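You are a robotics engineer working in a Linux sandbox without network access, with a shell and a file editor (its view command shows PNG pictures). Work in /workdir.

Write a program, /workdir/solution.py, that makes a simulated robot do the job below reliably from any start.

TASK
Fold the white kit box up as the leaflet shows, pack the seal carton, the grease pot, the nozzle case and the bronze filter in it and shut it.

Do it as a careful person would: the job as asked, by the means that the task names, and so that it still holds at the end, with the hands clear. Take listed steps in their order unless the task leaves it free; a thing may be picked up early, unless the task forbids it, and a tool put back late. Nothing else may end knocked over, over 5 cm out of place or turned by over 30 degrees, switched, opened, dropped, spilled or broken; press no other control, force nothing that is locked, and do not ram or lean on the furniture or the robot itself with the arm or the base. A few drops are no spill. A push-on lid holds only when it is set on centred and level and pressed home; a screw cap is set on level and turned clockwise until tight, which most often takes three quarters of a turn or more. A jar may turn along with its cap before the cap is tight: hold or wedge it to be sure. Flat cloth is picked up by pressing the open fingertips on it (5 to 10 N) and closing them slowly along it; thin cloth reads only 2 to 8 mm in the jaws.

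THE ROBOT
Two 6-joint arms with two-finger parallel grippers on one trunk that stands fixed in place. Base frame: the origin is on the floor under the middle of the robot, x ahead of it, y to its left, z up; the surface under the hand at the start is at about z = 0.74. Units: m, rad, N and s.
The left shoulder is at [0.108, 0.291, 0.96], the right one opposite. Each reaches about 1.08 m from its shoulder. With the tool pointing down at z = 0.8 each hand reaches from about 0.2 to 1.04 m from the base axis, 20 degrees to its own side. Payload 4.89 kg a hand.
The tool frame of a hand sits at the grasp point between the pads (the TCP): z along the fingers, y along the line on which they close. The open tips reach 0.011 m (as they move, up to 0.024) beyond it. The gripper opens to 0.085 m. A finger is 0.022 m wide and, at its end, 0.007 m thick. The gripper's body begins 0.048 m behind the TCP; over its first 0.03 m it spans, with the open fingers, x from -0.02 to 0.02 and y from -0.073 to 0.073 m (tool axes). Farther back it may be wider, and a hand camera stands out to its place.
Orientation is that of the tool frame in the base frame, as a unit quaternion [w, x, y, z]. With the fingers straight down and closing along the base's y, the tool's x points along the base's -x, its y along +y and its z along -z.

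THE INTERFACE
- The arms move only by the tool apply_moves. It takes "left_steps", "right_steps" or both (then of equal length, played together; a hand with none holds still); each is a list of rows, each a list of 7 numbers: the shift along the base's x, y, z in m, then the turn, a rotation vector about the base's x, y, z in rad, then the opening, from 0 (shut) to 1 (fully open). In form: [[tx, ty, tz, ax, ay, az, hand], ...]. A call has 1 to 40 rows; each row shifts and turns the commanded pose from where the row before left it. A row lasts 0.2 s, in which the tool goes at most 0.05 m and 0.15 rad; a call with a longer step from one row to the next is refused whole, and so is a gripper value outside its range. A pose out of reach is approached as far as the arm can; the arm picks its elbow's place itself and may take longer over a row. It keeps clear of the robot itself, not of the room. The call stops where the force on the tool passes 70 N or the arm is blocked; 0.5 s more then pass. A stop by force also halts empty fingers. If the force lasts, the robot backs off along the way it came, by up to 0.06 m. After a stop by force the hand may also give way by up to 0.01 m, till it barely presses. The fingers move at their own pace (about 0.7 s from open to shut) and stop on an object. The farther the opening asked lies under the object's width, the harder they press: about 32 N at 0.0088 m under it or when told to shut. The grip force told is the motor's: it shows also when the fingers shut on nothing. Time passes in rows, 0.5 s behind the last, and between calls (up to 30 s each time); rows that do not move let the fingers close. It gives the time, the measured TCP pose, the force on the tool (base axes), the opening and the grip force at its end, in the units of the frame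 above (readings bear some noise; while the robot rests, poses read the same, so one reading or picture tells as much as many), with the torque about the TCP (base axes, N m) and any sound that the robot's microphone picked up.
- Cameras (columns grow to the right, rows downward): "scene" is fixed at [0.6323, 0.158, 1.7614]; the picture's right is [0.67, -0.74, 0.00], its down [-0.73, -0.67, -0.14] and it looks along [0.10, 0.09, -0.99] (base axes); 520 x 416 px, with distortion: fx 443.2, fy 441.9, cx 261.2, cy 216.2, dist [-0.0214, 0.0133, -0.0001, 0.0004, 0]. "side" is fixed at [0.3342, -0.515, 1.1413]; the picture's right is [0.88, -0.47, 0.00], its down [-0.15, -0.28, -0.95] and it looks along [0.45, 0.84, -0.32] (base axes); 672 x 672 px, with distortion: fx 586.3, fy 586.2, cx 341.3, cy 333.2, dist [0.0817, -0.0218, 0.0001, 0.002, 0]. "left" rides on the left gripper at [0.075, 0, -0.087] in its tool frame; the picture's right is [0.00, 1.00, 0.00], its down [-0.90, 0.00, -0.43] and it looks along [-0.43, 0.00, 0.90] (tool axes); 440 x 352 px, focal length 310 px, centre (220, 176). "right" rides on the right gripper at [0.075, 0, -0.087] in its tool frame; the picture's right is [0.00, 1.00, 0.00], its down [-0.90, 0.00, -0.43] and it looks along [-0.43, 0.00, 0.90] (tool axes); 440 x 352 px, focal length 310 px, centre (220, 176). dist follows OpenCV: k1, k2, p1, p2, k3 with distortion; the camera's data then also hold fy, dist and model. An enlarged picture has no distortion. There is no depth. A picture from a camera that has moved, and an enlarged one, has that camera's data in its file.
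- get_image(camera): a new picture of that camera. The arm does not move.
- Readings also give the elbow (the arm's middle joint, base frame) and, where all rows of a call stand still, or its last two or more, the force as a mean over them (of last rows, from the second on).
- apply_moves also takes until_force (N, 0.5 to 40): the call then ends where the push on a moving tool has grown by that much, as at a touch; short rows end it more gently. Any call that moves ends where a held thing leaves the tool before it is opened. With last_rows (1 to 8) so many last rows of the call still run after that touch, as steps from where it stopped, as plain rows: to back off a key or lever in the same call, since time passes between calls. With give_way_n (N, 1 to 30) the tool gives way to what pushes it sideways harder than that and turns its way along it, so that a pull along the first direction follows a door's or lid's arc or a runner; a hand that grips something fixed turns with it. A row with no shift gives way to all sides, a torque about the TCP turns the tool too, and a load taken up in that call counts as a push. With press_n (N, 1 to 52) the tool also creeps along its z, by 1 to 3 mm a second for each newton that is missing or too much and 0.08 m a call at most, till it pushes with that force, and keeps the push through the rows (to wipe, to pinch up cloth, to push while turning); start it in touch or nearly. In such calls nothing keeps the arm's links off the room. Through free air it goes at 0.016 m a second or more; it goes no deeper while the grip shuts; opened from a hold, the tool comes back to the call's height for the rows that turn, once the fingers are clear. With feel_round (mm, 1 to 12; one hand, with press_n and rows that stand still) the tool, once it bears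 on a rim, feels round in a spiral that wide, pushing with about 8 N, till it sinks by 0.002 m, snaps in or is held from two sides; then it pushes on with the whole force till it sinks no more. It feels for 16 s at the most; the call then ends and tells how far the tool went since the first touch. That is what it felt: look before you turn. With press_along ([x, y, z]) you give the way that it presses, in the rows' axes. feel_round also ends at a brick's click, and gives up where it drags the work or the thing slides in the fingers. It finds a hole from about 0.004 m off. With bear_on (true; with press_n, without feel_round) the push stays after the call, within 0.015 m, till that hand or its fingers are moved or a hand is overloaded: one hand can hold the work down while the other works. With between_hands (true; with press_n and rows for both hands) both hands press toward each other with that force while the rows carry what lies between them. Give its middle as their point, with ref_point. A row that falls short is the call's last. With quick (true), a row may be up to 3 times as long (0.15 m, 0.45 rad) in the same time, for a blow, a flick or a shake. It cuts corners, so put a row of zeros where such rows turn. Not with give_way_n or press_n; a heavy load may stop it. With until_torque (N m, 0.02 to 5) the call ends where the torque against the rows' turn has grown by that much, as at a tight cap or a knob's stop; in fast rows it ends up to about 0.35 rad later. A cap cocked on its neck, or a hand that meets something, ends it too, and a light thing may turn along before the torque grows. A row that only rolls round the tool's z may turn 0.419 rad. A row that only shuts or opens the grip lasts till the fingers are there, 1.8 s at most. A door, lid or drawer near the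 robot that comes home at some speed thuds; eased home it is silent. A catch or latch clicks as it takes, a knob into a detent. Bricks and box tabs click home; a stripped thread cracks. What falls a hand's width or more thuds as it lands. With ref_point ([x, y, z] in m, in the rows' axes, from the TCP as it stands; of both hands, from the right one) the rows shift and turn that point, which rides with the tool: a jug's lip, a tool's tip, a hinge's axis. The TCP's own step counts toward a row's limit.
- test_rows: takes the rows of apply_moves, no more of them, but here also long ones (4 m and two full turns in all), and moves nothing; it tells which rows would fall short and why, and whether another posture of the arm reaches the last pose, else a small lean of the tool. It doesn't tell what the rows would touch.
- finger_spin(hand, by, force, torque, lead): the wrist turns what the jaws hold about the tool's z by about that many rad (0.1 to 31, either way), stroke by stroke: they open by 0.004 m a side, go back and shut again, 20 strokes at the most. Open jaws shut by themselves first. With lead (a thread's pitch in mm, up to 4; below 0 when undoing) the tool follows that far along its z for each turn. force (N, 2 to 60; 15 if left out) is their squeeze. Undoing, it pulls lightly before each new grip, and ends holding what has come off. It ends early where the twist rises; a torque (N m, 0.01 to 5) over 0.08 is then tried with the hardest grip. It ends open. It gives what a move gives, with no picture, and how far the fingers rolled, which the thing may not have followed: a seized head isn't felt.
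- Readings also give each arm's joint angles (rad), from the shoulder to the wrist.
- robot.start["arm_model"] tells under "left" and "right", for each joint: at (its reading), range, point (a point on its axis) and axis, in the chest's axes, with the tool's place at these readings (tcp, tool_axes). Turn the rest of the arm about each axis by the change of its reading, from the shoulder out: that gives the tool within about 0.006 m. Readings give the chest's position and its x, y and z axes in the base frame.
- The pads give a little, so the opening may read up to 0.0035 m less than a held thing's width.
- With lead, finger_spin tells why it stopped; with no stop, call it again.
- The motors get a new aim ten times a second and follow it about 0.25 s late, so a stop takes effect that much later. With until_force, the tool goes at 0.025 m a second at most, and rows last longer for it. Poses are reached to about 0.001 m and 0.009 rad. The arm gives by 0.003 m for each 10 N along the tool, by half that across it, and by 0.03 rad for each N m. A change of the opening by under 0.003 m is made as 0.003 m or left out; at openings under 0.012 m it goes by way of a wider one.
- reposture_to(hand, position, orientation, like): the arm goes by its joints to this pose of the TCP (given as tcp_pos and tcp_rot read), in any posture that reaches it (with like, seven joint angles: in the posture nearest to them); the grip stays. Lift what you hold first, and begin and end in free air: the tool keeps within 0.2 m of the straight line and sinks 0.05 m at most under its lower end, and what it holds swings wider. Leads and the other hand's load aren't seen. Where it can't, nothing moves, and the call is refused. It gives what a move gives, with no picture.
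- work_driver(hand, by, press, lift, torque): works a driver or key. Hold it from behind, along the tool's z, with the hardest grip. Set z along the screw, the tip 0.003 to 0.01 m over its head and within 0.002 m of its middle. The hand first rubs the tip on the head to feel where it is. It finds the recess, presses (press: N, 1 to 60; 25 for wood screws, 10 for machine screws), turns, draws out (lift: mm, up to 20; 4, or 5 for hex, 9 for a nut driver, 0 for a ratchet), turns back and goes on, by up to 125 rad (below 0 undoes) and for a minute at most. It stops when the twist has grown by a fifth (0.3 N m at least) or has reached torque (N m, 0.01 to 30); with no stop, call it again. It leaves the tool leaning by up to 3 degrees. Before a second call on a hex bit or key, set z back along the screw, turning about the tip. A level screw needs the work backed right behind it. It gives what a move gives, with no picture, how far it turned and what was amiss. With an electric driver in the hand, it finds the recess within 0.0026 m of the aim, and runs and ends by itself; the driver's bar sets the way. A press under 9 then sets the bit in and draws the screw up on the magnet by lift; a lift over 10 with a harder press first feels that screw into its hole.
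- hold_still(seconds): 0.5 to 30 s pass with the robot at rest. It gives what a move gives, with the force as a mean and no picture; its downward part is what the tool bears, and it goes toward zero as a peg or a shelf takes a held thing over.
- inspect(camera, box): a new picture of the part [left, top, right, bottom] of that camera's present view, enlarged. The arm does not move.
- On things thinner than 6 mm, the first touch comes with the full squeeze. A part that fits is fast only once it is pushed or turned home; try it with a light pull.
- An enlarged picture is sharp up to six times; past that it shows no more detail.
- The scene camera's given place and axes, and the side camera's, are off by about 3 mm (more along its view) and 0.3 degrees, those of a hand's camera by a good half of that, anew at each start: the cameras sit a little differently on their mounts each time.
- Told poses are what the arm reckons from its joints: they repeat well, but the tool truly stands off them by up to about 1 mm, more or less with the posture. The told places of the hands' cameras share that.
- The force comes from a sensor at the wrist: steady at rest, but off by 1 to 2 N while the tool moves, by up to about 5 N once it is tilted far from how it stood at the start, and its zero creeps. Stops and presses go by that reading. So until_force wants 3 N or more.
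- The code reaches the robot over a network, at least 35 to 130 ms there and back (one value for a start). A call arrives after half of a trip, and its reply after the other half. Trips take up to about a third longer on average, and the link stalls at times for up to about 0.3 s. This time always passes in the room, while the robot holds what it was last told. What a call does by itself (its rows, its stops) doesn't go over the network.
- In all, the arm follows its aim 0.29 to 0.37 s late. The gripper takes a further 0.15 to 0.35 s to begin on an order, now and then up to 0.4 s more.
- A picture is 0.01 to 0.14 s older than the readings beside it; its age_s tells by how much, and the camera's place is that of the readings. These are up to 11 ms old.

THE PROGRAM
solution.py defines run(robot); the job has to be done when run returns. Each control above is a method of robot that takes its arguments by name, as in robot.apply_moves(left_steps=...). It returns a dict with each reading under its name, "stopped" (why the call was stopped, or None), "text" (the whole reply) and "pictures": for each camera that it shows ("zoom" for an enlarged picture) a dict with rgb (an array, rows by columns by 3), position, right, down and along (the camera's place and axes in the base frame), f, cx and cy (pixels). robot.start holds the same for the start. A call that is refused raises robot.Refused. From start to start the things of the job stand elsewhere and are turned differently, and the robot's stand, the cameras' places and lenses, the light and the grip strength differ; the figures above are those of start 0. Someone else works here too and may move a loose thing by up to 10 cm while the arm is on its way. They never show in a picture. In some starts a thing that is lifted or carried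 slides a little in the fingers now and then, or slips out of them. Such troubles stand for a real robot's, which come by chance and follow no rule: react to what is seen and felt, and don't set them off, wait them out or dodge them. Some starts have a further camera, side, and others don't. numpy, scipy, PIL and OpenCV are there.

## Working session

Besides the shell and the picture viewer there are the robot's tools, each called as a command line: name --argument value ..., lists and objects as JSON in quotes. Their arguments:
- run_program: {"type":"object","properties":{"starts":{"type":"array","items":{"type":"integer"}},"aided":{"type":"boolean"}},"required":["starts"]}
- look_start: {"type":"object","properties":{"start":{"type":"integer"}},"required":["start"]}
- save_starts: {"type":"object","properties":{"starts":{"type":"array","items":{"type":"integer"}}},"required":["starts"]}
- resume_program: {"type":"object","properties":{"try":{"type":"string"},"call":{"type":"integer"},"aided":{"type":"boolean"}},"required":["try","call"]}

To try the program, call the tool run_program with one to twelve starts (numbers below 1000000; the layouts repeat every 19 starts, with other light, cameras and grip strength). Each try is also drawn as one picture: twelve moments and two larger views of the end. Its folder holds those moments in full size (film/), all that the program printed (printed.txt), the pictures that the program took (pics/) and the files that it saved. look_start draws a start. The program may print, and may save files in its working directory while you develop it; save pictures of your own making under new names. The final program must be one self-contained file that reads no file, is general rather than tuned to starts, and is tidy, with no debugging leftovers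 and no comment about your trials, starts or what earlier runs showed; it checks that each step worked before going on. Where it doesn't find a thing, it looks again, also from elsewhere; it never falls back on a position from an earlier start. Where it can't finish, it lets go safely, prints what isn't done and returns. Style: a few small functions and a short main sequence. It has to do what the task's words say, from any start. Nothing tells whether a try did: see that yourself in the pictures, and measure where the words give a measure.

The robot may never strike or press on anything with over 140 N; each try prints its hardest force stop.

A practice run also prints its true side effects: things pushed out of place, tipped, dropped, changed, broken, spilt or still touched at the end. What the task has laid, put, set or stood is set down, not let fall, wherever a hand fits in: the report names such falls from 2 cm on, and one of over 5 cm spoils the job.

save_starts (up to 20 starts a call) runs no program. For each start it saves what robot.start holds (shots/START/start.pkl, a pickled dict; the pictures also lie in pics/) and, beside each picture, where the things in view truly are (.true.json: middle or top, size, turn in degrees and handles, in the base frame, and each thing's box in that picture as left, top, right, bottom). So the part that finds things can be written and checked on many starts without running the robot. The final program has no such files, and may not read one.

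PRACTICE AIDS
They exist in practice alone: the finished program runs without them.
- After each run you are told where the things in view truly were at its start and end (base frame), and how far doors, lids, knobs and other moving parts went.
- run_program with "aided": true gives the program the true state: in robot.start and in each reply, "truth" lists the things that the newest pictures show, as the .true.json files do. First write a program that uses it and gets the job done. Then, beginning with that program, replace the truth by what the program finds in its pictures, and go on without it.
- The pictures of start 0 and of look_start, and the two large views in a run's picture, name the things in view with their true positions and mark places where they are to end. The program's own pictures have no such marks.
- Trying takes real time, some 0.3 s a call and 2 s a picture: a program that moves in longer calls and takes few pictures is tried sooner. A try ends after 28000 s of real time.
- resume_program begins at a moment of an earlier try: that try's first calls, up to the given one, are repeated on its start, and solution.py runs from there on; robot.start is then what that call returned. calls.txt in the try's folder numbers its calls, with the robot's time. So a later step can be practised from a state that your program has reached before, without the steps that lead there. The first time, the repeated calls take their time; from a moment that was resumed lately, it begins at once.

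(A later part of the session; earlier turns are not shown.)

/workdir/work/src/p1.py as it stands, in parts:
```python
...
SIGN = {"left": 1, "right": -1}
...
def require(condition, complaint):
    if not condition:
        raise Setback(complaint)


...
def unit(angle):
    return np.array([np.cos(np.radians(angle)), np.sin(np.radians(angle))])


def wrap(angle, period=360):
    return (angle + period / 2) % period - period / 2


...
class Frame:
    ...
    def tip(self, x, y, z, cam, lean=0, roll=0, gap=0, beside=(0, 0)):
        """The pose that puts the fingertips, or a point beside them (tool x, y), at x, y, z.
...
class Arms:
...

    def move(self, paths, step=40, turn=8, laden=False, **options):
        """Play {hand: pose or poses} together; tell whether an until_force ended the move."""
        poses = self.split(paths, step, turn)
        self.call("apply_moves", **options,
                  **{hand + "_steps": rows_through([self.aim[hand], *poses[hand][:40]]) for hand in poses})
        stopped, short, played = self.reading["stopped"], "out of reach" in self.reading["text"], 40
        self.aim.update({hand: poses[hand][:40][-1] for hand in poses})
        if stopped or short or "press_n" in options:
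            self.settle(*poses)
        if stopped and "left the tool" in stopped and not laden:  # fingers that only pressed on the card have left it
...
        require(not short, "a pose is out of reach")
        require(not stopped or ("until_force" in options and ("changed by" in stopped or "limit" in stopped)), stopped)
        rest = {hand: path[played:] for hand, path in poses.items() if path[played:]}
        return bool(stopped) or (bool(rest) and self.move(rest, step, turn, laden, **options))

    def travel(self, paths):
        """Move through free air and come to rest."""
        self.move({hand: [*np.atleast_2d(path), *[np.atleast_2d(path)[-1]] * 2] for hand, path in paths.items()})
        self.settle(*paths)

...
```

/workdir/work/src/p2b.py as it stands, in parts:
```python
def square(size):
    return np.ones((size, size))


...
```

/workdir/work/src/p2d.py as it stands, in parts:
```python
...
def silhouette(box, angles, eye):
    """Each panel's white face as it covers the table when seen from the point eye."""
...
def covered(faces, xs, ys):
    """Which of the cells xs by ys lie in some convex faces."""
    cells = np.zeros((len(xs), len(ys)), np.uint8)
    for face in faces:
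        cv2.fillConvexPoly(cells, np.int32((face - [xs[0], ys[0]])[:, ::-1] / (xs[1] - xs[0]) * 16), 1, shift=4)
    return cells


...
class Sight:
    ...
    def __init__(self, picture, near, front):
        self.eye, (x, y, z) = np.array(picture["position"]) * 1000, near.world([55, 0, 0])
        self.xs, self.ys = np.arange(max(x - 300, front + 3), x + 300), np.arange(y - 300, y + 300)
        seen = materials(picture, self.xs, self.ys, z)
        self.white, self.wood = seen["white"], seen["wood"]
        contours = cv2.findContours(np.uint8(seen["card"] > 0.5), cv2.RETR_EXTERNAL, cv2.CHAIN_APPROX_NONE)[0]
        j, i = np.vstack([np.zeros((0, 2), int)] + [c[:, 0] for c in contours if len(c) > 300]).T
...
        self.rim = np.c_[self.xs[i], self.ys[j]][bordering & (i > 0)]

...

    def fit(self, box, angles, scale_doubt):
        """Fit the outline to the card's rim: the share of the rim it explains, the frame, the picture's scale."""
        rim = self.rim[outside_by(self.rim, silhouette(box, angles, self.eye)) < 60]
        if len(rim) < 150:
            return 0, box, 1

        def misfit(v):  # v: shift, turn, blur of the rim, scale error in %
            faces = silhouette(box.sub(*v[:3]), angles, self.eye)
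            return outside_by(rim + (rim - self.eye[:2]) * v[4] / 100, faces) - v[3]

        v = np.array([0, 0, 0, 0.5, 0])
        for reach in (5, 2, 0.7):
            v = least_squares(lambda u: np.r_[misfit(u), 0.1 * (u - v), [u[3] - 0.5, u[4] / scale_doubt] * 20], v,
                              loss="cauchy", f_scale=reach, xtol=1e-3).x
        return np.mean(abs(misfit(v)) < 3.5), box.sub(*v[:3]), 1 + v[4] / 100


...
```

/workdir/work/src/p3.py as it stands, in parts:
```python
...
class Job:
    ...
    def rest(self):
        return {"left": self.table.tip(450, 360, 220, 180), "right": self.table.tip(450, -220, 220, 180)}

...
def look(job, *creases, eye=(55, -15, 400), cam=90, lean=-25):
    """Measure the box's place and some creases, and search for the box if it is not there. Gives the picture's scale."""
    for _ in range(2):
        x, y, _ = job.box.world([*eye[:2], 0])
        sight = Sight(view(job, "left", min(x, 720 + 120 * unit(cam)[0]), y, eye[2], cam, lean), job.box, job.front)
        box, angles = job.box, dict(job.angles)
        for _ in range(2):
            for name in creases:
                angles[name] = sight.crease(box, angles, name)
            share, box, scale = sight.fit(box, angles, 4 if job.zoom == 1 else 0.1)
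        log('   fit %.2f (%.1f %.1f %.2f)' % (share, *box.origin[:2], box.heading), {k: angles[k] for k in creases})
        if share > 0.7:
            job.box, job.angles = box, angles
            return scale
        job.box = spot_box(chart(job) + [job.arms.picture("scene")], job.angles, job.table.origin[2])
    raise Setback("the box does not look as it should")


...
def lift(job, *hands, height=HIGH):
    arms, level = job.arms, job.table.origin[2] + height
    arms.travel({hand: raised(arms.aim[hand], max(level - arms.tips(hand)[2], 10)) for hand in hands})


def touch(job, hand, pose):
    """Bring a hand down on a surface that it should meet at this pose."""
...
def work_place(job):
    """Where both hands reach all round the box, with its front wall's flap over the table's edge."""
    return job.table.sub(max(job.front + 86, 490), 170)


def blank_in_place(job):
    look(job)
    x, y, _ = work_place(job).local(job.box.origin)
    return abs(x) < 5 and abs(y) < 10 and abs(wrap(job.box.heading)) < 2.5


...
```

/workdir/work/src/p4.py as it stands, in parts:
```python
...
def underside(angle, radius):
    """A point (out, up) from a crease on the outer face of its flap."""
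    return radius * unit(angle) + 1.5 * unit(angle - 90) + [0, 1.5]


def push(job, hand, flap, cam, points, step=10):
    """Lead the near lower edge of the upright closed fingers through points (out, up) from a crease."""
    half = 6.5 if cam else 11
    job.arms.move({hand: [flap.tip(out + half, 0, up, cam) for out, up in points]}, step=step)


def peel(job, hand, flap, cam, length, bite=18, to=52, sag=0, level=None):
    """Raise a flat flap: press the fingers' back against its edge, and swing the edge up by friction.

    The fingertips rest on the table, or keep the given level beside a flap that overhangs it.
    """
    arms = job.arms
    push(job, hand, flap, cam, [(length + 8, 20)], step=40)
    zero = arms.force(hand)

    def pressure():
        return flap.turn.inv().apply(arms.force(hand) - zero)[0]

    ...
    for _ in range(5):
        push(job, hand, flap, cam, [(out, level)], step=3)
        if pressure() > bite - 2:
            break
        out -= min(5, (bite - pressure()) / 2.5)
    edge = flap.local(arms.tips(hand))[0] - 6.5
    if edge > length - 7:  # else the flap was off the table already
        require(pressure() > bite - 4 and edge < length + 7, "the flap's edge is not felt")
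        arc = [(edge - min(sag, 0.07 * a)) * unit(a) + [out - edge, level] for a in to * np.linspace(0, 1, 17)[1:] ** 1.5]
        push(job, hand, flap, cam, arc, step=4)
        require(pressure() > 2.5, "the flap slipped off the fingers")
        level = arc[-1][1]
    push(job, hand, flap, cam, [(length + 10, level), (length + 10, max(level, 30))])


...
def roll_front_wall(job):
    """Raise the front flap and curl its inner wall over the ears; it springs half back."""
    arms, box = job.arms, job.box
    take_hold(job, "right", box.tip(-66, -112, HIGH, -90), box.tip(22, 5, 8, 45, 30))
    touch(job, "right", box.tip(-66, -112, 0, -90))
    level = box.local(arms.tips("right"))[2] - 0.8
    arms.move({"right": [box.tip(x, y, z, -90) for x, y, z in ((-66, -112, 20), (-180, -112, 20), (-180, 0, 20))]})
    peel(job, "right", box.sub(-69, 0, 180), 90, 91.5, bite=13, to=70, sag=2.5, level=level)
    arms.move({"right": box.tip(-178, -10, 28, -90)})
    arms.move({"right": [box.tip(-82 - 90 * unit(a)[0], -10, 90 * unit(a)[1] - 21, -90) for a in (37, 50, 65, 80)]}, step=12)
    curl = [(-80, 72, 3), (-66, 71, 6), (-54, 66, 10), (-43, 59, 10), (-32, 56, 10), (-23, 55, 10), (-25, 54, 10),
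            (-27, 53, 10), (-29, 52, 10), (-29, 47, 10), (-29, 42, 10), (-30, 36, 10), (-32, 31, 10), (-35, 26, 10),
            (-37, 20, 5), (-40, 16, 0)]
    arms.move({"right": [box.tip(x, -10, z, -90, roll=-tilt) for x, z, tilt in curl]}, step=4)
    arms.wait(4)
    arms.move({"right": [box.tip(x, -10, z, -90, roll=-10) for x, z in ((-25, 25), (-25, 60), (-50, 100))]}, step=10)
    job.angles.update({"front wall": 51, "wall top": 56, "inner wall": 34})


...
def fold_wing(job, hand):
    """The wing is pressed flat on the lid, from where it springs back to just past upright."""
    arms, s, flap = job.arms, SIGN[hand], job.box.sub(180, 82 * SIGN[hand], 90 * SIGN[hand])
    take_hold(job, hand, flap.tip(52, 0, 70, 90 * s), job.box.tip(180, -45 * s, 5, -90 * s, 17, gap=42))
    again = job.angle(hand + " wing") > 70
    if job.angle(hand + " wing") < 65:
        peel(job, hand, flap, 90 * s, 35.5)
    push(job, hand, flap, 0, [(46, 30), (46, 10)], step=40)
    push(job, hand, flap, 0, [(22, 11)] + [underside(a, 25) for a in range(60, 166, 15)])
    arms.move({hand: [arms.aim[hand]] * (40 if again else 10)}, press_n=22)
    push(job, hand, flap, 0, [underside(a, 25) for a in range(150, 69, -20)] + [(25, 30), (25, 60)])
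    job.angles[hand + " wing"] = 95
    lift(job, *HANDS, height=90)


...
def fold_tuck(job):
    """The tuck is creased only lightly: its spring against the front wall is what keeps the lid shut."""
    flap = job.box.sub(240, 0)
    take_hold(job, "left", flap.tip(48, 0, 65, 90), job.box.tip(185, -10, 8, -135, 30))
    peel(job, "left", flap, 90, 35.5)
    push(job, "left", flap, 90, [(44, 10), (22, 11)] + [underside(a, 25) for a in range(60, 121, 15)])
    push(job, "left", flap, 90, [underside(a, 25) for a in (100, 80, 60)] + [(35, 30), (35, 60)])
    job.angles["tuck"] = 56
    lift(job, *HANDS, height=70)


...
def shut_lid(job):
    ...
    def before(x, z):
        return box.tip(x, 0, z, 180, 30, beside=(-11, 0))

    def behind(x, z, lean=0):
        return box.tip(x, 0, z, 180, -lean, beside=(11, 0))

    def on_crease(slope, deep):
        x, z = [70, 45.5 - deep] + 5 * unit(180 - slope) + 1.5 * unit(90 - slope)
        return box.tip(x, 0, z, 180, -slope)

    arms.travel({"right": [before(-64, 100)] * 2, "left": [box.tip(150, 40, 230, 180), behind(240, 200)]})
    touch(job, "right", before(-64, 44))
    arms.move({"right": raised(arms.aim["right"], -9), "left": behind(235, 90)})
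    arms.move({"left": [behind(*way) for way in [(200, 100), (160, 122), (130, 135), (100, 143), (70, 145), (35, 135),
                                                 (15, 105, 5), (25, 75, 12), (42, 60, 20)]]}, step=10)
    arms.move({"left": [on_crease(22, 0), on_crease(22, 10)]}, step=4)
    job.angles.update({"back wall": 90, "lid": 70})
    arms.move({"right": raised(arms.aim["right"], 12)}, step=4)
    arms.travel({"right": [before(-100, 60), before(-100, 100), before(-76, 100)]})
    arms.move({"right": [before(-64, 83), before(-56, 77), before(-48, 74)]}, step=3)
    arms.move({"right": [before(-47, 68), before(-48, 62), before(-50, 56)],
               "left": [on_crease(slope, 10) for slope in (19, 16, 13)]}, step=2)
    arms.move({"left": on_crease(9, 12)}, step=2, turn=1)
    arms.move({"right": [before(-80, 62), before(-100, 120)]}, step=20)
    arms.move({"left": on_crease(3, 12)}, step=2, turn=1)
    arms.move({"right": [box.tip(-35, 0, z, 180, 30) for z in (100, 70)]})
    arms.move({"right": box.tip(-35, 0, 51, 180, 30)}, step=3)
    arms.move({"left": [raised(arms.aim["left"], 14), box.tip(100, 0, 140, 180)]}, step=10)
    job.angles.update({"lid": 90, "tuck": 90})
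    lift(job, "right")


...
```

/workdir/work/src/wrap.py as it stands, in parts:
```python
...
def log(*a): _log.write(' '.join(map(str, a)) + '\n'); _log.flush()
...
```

```bash
cd /workdir; work/lg 059_start26 "== slide" 40 | grep -v "push<fold"; echo; W=330 work/lg 059_start35 "== fold the right wing" 14;  grep "take_hold<fold_wing" runs/059_start35/log.txt | cut -c1-300; work/lg 059_start35 "== set" 30 | grep -B5 PRINT | head -7; echo; work/lg 059_start19 "== lock the front" 12 | grep "peel\|touch"; W=300 work/lg 059_start19 "== shut" 8
```

```text
== slide the blank into place
   fit 0.84 (645.3 77.3 -11.38) {}
65 168s slide_blank L(-48 104 5.6)F(4 -3 9)g0 R(10 -76 6.1)F(1 -4 10)g0 | LFE=1 LBE=1 box=(563,154,-3,t0)
   fit 0.77 (526.3 174.9 -4.47) {}
74 188s slide_blank L(-40 111 5.7)F(4 3 9)g0 R(-1 -76 6.0)F(-6 1 11)g0 | box=(564,153,-1,t0)
   fit 0.79 (525.7 173.2 -2.98) {}
83 209s slide_blank L(-41 112 5.7)F(3 4 9)g0 R(-3 -75 5.9)F(-6 -1 12)g0 | box=(565,152,-1,t0)
   fit 0.79 (526.6 171.8 -2.23) {}
   fit 0.71 (532.3 172.1 -1.29) {}
   fit 0.79 (527.0 172.2 -2.08) {}
== fold the right side up
   fit 0.60 (535.1 150.6 6.78) {'right side': 77}
   fit 0.76 (565.3 143.7 0.90) {'right side': 98}
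== fold the left side up
   fit 0.53 (563.4 149.0 2.26) {'left side': 85}
   fit 0.59 (561.5 159.8 -0.81) {'left side': 96}
PRINT Trouble (fold the left side up): the box does not look as it should.
   fit 0.58 (562.0 160.4 -0.97) {'left side': 97}
   fit 0.58 (562.4 159.5 -0.60) {'left side': 97}
PRINT Trouble (fold the left side up): the box does not look as it should.
   fit 0.59 (562.2 160.3 -0.94) {'left side': 97}
   fit 0.58 (562.2 158.9 -0.25) {'left side': 96}
PRINT Trouble (fold the left side up): the box does not look as it should.
PRINT Not done: fold the left side up, and all that follows it.
159 353s travel L(-115 208 220.0)F(0 -0 -0)g0 R(-114 -372 220.7)F(0 0 0)g0 | 

== fold the right wing up
   fit 0.99 (639.2 171.8 2.70) {'right wing': 1}
247 632s hold_down<take_hold<fold_wing L(181 44 4.2)F(-4 -1 29)g44 | 
248 634s push<peel<fold_wing R(180 -133 20.2)F(0 0 1)g0 | 
249 637s lower<peel<fold_wing R(180 -133 -0.2)F(-0 1 1)g0 |  STOP:touch
250 639s push<peel<fold_wing R(180 -124 -0.4)F(-1 -6 3)g0 | 
251 640s push<peel<fold_wing R(180 -123 -0.3)F(-1 -13 4)g0 | 
252 641s push<peel<fold_wing R(181 -122 -0.2)F(1 -15 4)g0 | 
253 642s push<peel<fold_wing R(181 -122 -0.3)F(-1 -16 4)g0 | box=(639,173,3,t0)
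254 646s push<peel<fold_wing R(180 -109 26.9)F(-1 -12 7)g0 | RW=52 box=(640,174,3,t0)
255 648s push<peel<fold_wing R(178 -137 28.5)F(0 0 -0)g0 | RW=22
256 651s push<fold_wing R(178 -141 9.3)F(-0 0 0)g0 | 
257 654s push<fold_wing R(178 -75 17.0)F(2 -2 4)g0 | RW=141 box=(640,173,3,t0) right hand out of reach, approached as far as the arm can: row 12 (row 12: joint 3 at its end (1 is at the shoulder); short by 0.007 m and 0.0 rad)
PRINT Trouble (fold the right wing up): a pose is out of reach.
244 625s travel<take_hold<fold_wing L(181 42 123.6)F(1 0 -0)g42 R(179 -134 68.7)F(0 0 0)g0 | 
247 632s hold_down<take_hold<fold_wing L(181 44 4.2)F(-4 -1 29)g44 | 
   grasp grease pot [787. 354.] 0 [[0.0, 225.0, 0.0, 38.0], [0.01, 210.0, 0.0, 38.0]]
30 76s travel<carry<set_a_part_aside L(157 166 58.8)F(1 -1 0)g62 | 
   hover 0.97 [1. 0.] 0
32 81s lower<carry<set_a_part_aside L(157 166 9.2)F(0 -0 0)g62 | pot=(865,346,10,y123,t0)
33 83s grip<carry<set_a_part_aside L(157 166 4.1)F(0 -0 0)g30 | 
PRINT Trouble (set the parts aside): the grease pot is not held squarely.

187 473s touch<roll_front_wall R(-66 -113 29.6)F(-0 -1 1)g0 | 
190 481s push<peel<roll_front_wall R(-175 -2 18.5)F(0 -0 0)g0 | 
191 484s lower<peel<roll_front_wall R(-175 -2 -1.0)F(-0 0 1)g0 | 
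192 485s push<peel<roll_front_wall R(-166 -2 -1.9)F(-4 0 1)g0 | WT=-1 box=(638,173,-1,t0)
193 486s push<peel<roll_front_wall R(-164 -2 -2.1)F(-9 -0 1)g0 | 
194 487s push<peel<roll_front_wall R(-164 -2 -1.9)F(-11 -0 0)g0 | box=(639,173,-1,t0)
195 495s push<peel<roll_front_wall R(-103 -2 77.3)F(-0 -0 0)g0 | IW=-2 LFE=86 WT=3 box=(640,173,-1,t0)
== shut the lid
   fit 0.99 (639.4 172.0 -0.60) {'back wall': 40, 'lid': 5}
436 1106s travel<shut_lid L(234 7 202.7)F(-1 -0 0)g0 R(-76 -2 93.6)F(1 -1 0)g0 |  left hand out of reach, approached as far as the arm can: row 15 (row 15: the arm would meet the other arm; short by 0.016 m and 0.0 rad)
PRINT Trouble (shut the lid): a pose is out of reach.
PRINT Not done: a pose is out of reach, and all that follows it.
438 1110s travel L(-195 183 219.3)F(0 -0 1)g0 R(-185 -397 219.6)F(-0 -0 0)g0 | 
```

```bash
cd /workdir/work/src; python3 - <<'E'
def sub(f,a,b):
    s=open(f).read(); assert s.count(a)==1,(f,a,s.count(a)); open(f,'w').write(s.replace(a,b))
# area test
sub('p2d.py','''        bordering = cv2.dilate(cv2.erode(self.wood, square(7)), square(15))[i, j] > 0.7
''','''        self.bare = cv2.erode(self.wood, square(7))  # without the card's brown cut edges
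        bordering = cv2.dilate(self.bare, square(15))[i, j] > 0.7
''')
sub('p2d.py','''    def fit(self''','''    def exposed(self, box, angles):
        """How many square mm of bare table show where the box should hide it."""
        return np.vdot(self.bare, covered(silhouette(box, angles, self.eye), self.xs, self.ys))

    def fit(self''')
sub('p3.py','if share > 0.7:','if share > 0.6 and sight.exposed(box, angles) < 150:')
sub('p3.py',"log('   fit %.2f (%.1f %.1f %.2f)' % (share, ","log('   fit %.2f e%.0f (%.1f %.1f %.2f)' % (share, sight.exposed(box, angles), ")
# reach
sub('p3.py','max(job.front + 86, 490), 170)','max(job.front + 84, 490), 160)')
sub('p3.py','abs(x) < 5 and abs(y) < 10 and abs(wrap(job.box.heading)) < 2.5','abs(x) < 4 and abs(y) < 8 and abs(wrap(job.box.heading)) < 2.5')
sub('p1.py','laden=False, **options):','laden=False, exact=True, **options):')
sub('p1.py','require(not short, "a pose','require(not (short and exact), "a pose')
sub('p1.py','self.move(rest, step, turn, laden, **options)','self.move(rest, step, turn, laden, exact, **options)')
sub('p1.py','''    def travel(self, paths):
        """Move through free air and come to rest."""
        self.move({hand: [*np.atleast_2d(path), *[np.atleast_2d(path)[-1]] * 2] for hand, path in paths.items()})''','''    def travel(self, paths, exact=True):
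        """Move through free air and come to rest."""
        paths = {hand: np.atleast_2d(path) for hand, path in paths.items()}
        self.move({hand: [*path, path[-1], path[-1]] for hand, path in paths.items()}, exact=exact)''')
sub('p3.py','for hand in hands})\n\n\ndef touch','for hand in hands}, exact=False)\n\n\ndef touch')
sub('p4.py','def push(job, hand, flap, cam, points, step=10):','def push(job, hand, flap, cam, points, step=10, roll=0):')
sub('p4.py','flap.tip(out + half, 0, up, cam) for','flap.tip(out + half, 0, up, cam, roll=roll) for')
sub('p4.py','job.box.sub(180, 82 * SIGN[hand], 90 * SIGN[hand])','job.box.sub(168, 82 * SIGN[hand], 90 * SIGN[hand])')
sub('p4.py','job.box.tip(180, -45 * s','job.box.tip(168, -45 * s')
sub('p4.py','''[(46, 30), (46, 10)], step=40)
    push(job, hand, flap, 0, [(22, 11)] + [underside(a, 25) for a in range(60, 166, 15)])''','''[(46, 30), (46, 10)], step=40, roll=8 * s)
    push(job, hand, flap, 0, [(22, 11)] + [underside(a, 25) for a in range(60, 166, 15)], roll=8 * s)''')
sub('p4.py','+ [(25, 30), (25, 60)])','+ [(25, 30), (25, 60)], roll=8 * s)')
sub('p4.py','flap = job.box.sub(240, 0)','flap = job.box.sub(240, 35)')
sub('p4.py','job.box.tip(185, -10, 8, -135, 30)','job.box.tip(185, 10, 8, -135, 30)')
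# closed-loop peel
s=open('p4.py').read()
i=s.index('        arc = [(edge - min(sag'); j=s.index('    push(job, hand, flap, cam, [(length + 10, level)')
s=s[:i]+'''        inward, low = edge - out, level
        for angle in to * np.array([0.04, 0.1, 0.18, 0.3, 0.45, 0.62, 0.8, 1]):
            out, level = edge * unit(angle) + [-inward, low]
            push(job, hand, flap, cam, [(out, level)], step=4)
            require(pressure() > 1.5, "the flap slipped off the fingers")
            inward += max(0, (bite - 2) * (1 - angle / to) - pressure()) / 2.5
'''+s[j:]
s=s.replace('to=52, sag=0, level=None','to=52, level=None').replace('to=70, sag=2.5, level','to=64, level')
open('p4.py','w').write(s)
sub('p4.py','box.tip(x, 0, z, 180, 30, beside=(-11, 0))','box.tip(x, -10, z, 180, 30, 10, beside=(-11, 0))')
sub('p4.py','box.tip(x, 0, z, 180, -lean, beside=(11, 0))','box.tip(x, 10, z, 180, -lean, -10, beside=(11, 0))')
sub('p4.py','return box.tip(x, 0, z, 180, -slope)','return box.tip(x, 10, z + 1, 180, -slope, -10)')
sub('p4.py','[box.tip(-35, 0, z, 180, 30) for z in (100, 70)]','[box.tip(-35, -10, z, 180, 30, 10) for z in (100, 70)]')
sub('p4.py','box.tip(-35, 0, 51, 180, 30)','box.tip(-35, -10, 52, 180, 30, 10)')
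sub('p4.py','box.tip(100, 0, 140, 180)','box.tip(100, 20, 140, 180, 0, -10)')
sub('p4.py','box.tip(150, 40, 230, 180)','box.tip(150, 40, 230, 180, 0, -10)')
E
cd ..; ls ../runs/059_start19 | tr '\n' ' '; grep -n "PIC.*lid_shut\|PIC.*front_locked" ../runs/059_start19/log.txt | cut -c1-60
```

```text
calls.txt film film.png log.txt pics pics.pkl printed.txt solution.py state_113.pkl state_134.pkl state_156.pkl state_178.pkl state_243.pkl state_265.pkl state_286.pkl state_304.pkl state_321.pkl state_361.pkl state_385.pkl state_409.pkl state_433.pkl state_437.pkl state_57.pkl state_86.pkl 
```

```bash
cd /workdir/work/src; wc -l p*.py; cat p1.py p2a.py p2b.py
```

```text
  183 p1.py
   17 p2a.py
   75 p2b.py
  137 p2d.py
  259 p3.py
  312 p4.py
  983 total
"""Fold the kit box up, pack the four parts in it and shut it.

Lengths are in mm, angles in degrees and forces in N. The box's frame lies on the table under the
middle of its base, with x toward the lid and y to the left.
"""
import re
from collections import namedtuple

import cv2
import numpy as np
from scipy.optimize import least_squares
from scipy.spatial.transform import Rotation

HANDS = ("left", "right")
SIGN = {"left": 1, "right": -1}
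OTHER = {"left": "right", "right": "left"}
HIGH = 120  # fingertips at this height clear the bottles and the box's walls
WOOD = np.float32([190, 155, 108])  # pictures are balanced so that the table has this colour
CHART_X, CHART_Y = np.arange(250, 1150, 2.0), np.arange(-350, 700, 2.0)  # the area that is searched

# shows_at: the height of the part's colour; berth: its place in the box
Part = namedtuple("Part", "name colour length width bore shows_at berth")
PARTS = [Part("nozzle case", "orange", 62, 26, 0, 9, (-10, -38)),
         Part("bronze filter", "bronze", 29, 29, 17, 21, (42, -38)),
         Part("seal carton", "green", 56, 40, 0, 9, (-14, 34)),
         Part("grease pot", "blue", 38, 38, 0, 17, (39, 34))]


class Setback(Exception):
    """A step did not go as it should."""


def require(condition, complaint):
    if not condition:
        raise Setback(complaint)


# ---------------------------------------------------------------- poses and motion

def unit(angle):
    return np.array([np.cos(np.radians(angle)), np.sin(np.radians(angle))])


def wrap(angle, period=360):
    return (angle + period / 2) % period - period / 2


def leaning(lean):
    return Rotation.from_rotvec([-lean[1], lean[0], 0], degrees=True)


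def attitude(pose):
    """The tool's rotation in a pose [x, y, z, camera heading, lean in x, lean in y, gap]."""
    return leaning(pose[4:6]) * Rotation.from_euler("xz", [180, pose[3]], degrees=True)


def finger_length(gap):
    """How far the fingertips stand beyond the TCP."""
    return np.interp(gap, [0, 21, 42.5, 64, 85], [24.2, 24.4, 22.5, 18.2, 11.1])


class Frame:
    """An upright frame, placed and turned in the base frame."""

    def __init__(self, x, y, z, heading=0):
        self.origin, self.heading = np.array([x, y, z], float), heading
        self.turn = Rotation.from_euler("z", heading, degrees=True)

    def world(self, points):
        return self.origin + self.turn.apply(points)

    def local(self, points):
        return self.turn.inv().apply(points - self.origin)

    def sub(self, x, y, heading=0):
        return Frame(*self.world([x, y, 0]), self.heading + heading)

    def tip(self, x, y, z, cam, lean=0, roll=0, gap=0, beside=(0, 0)):
        """The pose that puts the fingertips, or a point beside them (tool x, y), at x, y, z.

        The hand's camera stands out toward the heading cam. The hand leans that way by lean,
        and toward cam + 90 by roll.
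        """
        tilt = lean * unit(self.heading + cam) + roll * unit(self.heading + cam + 90)
        pose = np.array([*self.world([x, y, z]), (self.heading + cam) % 360, *tilt, gap])
        pose[:3] -= attitude(pose).apply([*beside, finger_length(gap)])
        return pose


def raised(pose, by):
    return pose + [0, 0, by, 0, 0, 0, 0]


def opened(pose, gap):
    return np.append(pose[:6], gap)


def rows_through(poses):
    """The rows of apply_moves that lead from each pose to the next."""
    return [[*map(float, (*(b - a)[:3] / 1000, *(attitude(b) * attitude(a).inv()).as_rotvec(), min(b[6] / 85, 1)))]
            for a, b in zip(poses, poses[1:])]


class Arms:
    """The two arms, moved through absolute poses."""

    def __init__(self, robot):
        self.robot, self.reading, self.clicks = robot, robot.start, 0
        self.aim = {hand: self.measured(hand) for hand in HANDS}

    def gap(self, hand):
        return self.reading[hand + "_finger_gap"] * 1000

    def force(self, hand):
        return np.array(self.reading[hand + "_ft_force"])

    def measured(self, hand):
        rotation = Rotation.from_quat(np.roll(self.reading[hand + "_tcp_rot"], -1))
        up = rotation.apply([0, 0, -1])
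        lean = np.degrees(up[:2] / np.sinc(np.arccos(min(up[2], 1)) / np.pi))
        side = (leaning(lean).inv() * rotation).apply([1, 0, 0])
        cam = np.degrees(np.arctan2(side[1], side[0])) % 360
        return np.array([*np.array(self.reading[hand + "_tcp_pos"]) * 1000, cam, *lean, self.gap(hand)])

    def tips(self, hand):
        pose = self.measured(hand)
        return pose[:3] + attitude(pose).apply([0, 0, finger_length(pose[6])])

    def settle(self, *hands):
        """Take the measured poses as the commanded ones, which holds for unloaded hands."""
        for hand in hands:
            self.aim[hand] = opened(self.measured(hand), self.aim[hand][6])

    def call(self, name, **arguments):
        self.reading = getattr(self.robot, name)(**arguments)
        self.clicks += self.reading["text"].count("click")

    def split(self, paths, step, turn):
        """Cut the hands' paths into rows of at most step mm and turn degrees."""
        paths = {hand: np.vstack([self.aim[hand], path]) for hand, path in paths.items()}
        legs = np.diff(list(paths.values()), axis=1)
        sizes = np.maximum(np.linalg.norm(legs[..., :3], axis=2) / step, np.linalg.norm(legs[..., 3:6], axis=2) / turn)
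        counts = np.maximum(1, np.ceil(sizes.max(axis=0) - 1e-6)).astype(int)
        return {hand: [opened(pose, b[6]) for a, b, count in zip(path, path[1:], counts)
                       for pose in np.linspace(a, b, count + 1)[1:]] for hand, path in paths.items()}

    def move(self, paths, step=40, turn=8, laden=False, exact=True, **options):
        """Play {hand: pose or poses} together; tell whether an until_force ended the move."""
        poses = self.split(paths, step, turn)
        self.call("apply_moves", **options,
                  **{hand + "_steps": rows_through([self.aim[hand], *poses[hand][:40]]) for hand in poses})
        stopped, short, played = self.reading["stopped"], "out of reach" in self.reading["text"], 40
        self.aim.update({hand: poses[hand][:40][-1] for hand in poses})
        if stopped or short or "press_n" in options:
            self.settle(*poses)
        if stopped and "left the tool" in stopped and not laden:  # fingers that only pressed on the card have left it
            stopped, played = None, int(re.search(r"row (\d+)", stopped)[1]) - 1
        require(not (short and exact), "a pose is out of reach")
        require(not stopped or ("until_force" in options and ("changed by" in stopped or "limit" in stopped)), stopped)
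        rest = {hand: path[played:] for hand, path in poses.items() if path[played:]}
        return bool(stopped) or (bool(rest) and self.move(rest, step, turn, laden, exact, **options))

    def travel(self, paths, exact=True):
        """Move through free air and come to rest."""
        paths = {hand: np.atleast_2d(path) for hand, path in paths.items()}
        self.move({hand: [*path, path[-1], path[-1]] for hand, path in paths.items()}, exact=exact)
        self.settle(*paths)

    def lower(self, hand, pose):
        """Feel the way to a pose; tell whether something was touched before it."""
        return self.move({hand: pose}, step=2.5, until_force=4)

    def grip(self, hand, gap):
        self.move({hand: [opened(self.aim[hand], gap)] * 2})
        return self.gap(hand)

    def wait(self, seconds):
        self.call("hold_still", seconds=seconds)

    def picture(self, camera):
        return self.robot.get_image(camera=camera)["pictures"][camera]


# ---------------------------------------------------------------- pictures

def seen_from_above(picture, xs, ys, z):
    """The picture's colours at the points xs (rows) by ys (columns) of the level z; NaN off the picture."""
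    points = np.dstack([*np.meshgrid(xs, ys, indexing="ij"), np.full((len(xs), len(ys)), z)])
    axes = np.transpose([picture[name] for name in ("right", "down", "along")])
    u, v, depth = np.moveaxis((points / 1000 - picture["position"]) @ axes, 2, 0)
    u, v = u / np.maximum(depth, 1e-3), v / np.maximum(depth, 1e-3)
    k1, k2, p1, p2, k3 = picture.get("dist", [0] * 5)
    r2 = np.minimum(u * u + v * v, 1)
    swell = 1 + r2 * (k1 + r2 * (k2 + r2 * k3))
    column = picture["cx"] + picture["f"] * (u * swell + 2 * p1 * u * v + p2 * (r2 + 2 * u * u))
    row = picture["cy"] + picture.get("fy", picture["f"]) * (v * swell + 2 * p2 * u * v + p1 * (r2 + 2 * v * v))
    return cv2.remap(np.float32(picture["rgb"]), np.float32(column - 0.5), np.float32(row - 0.5),
                     cv2.INTER_LINEAR, borderValue=(np.nan,) * 3)


def square(size):
    return np.ones((size, size))


def ramp(value, low, high):
    return np.nan_to_num(np.clip((value - low) / (high - low), 0, 1))


def materials(picture, xs, ys, z):
    """Maps, from 0 to 1, of wood, white card (in shade too, or well lit) and each part's colour.

    The wood sets the white balance.
    """
    pixels = np.float32(picture["rgb"][::3, ::3]).reshape(-1, 3)
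    pixels = pixels[(pixels[:, 2] < 0.78 * pixels[:, 0]) & (pixels.mean(axis=1) > 50)]
    gain = WOOD / np.median(pixels, axis=0) if len(pixels) else 1
    r, g, b = np.moveaxis(seen_from_above(picture, xs, ys, z) * gain + 4, 2, 0)
    cool, light = np.log(b / r) + 0.54, ramp(r + g + b, 0, 1000)
    orange = ramp(r - g - 0.44 * (r - b), 4, 12) * ramp(r - b, 15, 35) * ramp((g - b) - 0.15 * (r - b), 0, 8)
    bronze = ramp(-cool, 0.12, 0.25) * (1 - orange) * ramp(r - g, 5, 15)
    green, blue = ramp(g - np.maximum(r, b), 4, 14), ramp(b - np.maximum(r, g), 10, 25) * ramp(-light, -0.65, -0.55)
    plain = 1 - np.max([orange, bronze, green, blue], axis=0)
    white = ramp(cool, 0.14, 0.34) * plain
    return {"wood": ramp(-cool, -0.34, -0.14) * ramp(light, 0.15, 0.22) * plain,
            "white": white * ramp(light, 0.15, 0.22), "card": white * ramp(light, 0.33, 0.42),
            "orange": orange, "bronze": bronze, "green": green, "blue": blue, "light": light}


def shape(part, heading, grown=0):
    """A part's outline, filled, in cells of 1 mm."""
    x, y = np.mgrid[-44:45, -44:45]
    if part.length == part.width:
        return np.float32(np.hypot(x, y) <= part.width / 2 + grown)
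    along, across = np.abs([x * c + y * s for c, s in (unit(heading), unit(heading + 90))])
    return np.float32((along <= part.length / 2 + grown) & (across <= part.width / 2 + grown))


def average(image, kernel):
    return cv2.filter2D(np.float32(image), -1, kernel / kernel.sum())[44:-44, 44:-44]


def match_part(part, picture, near, span=20):
    """How well, from 0 to 1, a part shows within span of the frame near, and its frame."""
    xs, ys = (c + np.arange(-span - 44, span + 45) for c in near.origin[:2])
    seen = materials(picture, xs, ys, near.origin[2] + part.shows_at)
    colour, ground = seen[part.colour], seen["wood"] + seen["card"]
    best = 0, near
    for heading in range(0, 180 if part.length > part.width else 1, 4):
        body, rim = shape(part, heading), shape(part, heading) - shape(part, heading, -3)
        around = shape(part, heading, 9) - shape(part, heading, 2)
        score = average(cv2.dilate(colour, square(3)), rim) * (1 + average(ground - colour, around)) / 2
        if part.bore:
            bore, ring = shape(part, heading, part.bore / 2 - part.width / 2 - 2), shape(part, heading, -1.5)
            ring -= shape(part, heading, part.bore / 2 - part.width / 2 + 1)
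            shade = 1 - average(seen["light"], bore) / (average(seen["light"], ring) + 0.01)
            score *= ramp(np.maximum(shade, average(ground, bore)), -0.1, 0.25) * ramp(average(seen["light"], ring), 0.18, 0.3)
        else:
            score *= average(colour + seen["card"], body)
        i, j = np.unravel_index(score.argmax(), score.shape)
        if score[i, j] > best[0]:
            best = score[i, j], Frame(xs[i + 44], ys[j + 44], near.origin[2], heading)
    return best


def spot_part(part, pictures, table):
    """The best match for a part among the patches of its colour in some pictures."""
    matches = [(0, None)]
    for picture in pictures:
        patches = materials(picture, CHART_X, CHART_Y, table + part.shows_at)[part.colour] > 0.5
        stats = cv2.connectedComponentsWithStats(np.uint8(patches))[2][1:]
        matches += [match_part(part, picture, Frame(CHART_X[top + h // 2], CHART_Y[left + w // 2], table))
                    for left, top, w, h, area in stats if 25 < area < 1200]
    return max(matches, key=lambda match: match[0])
```

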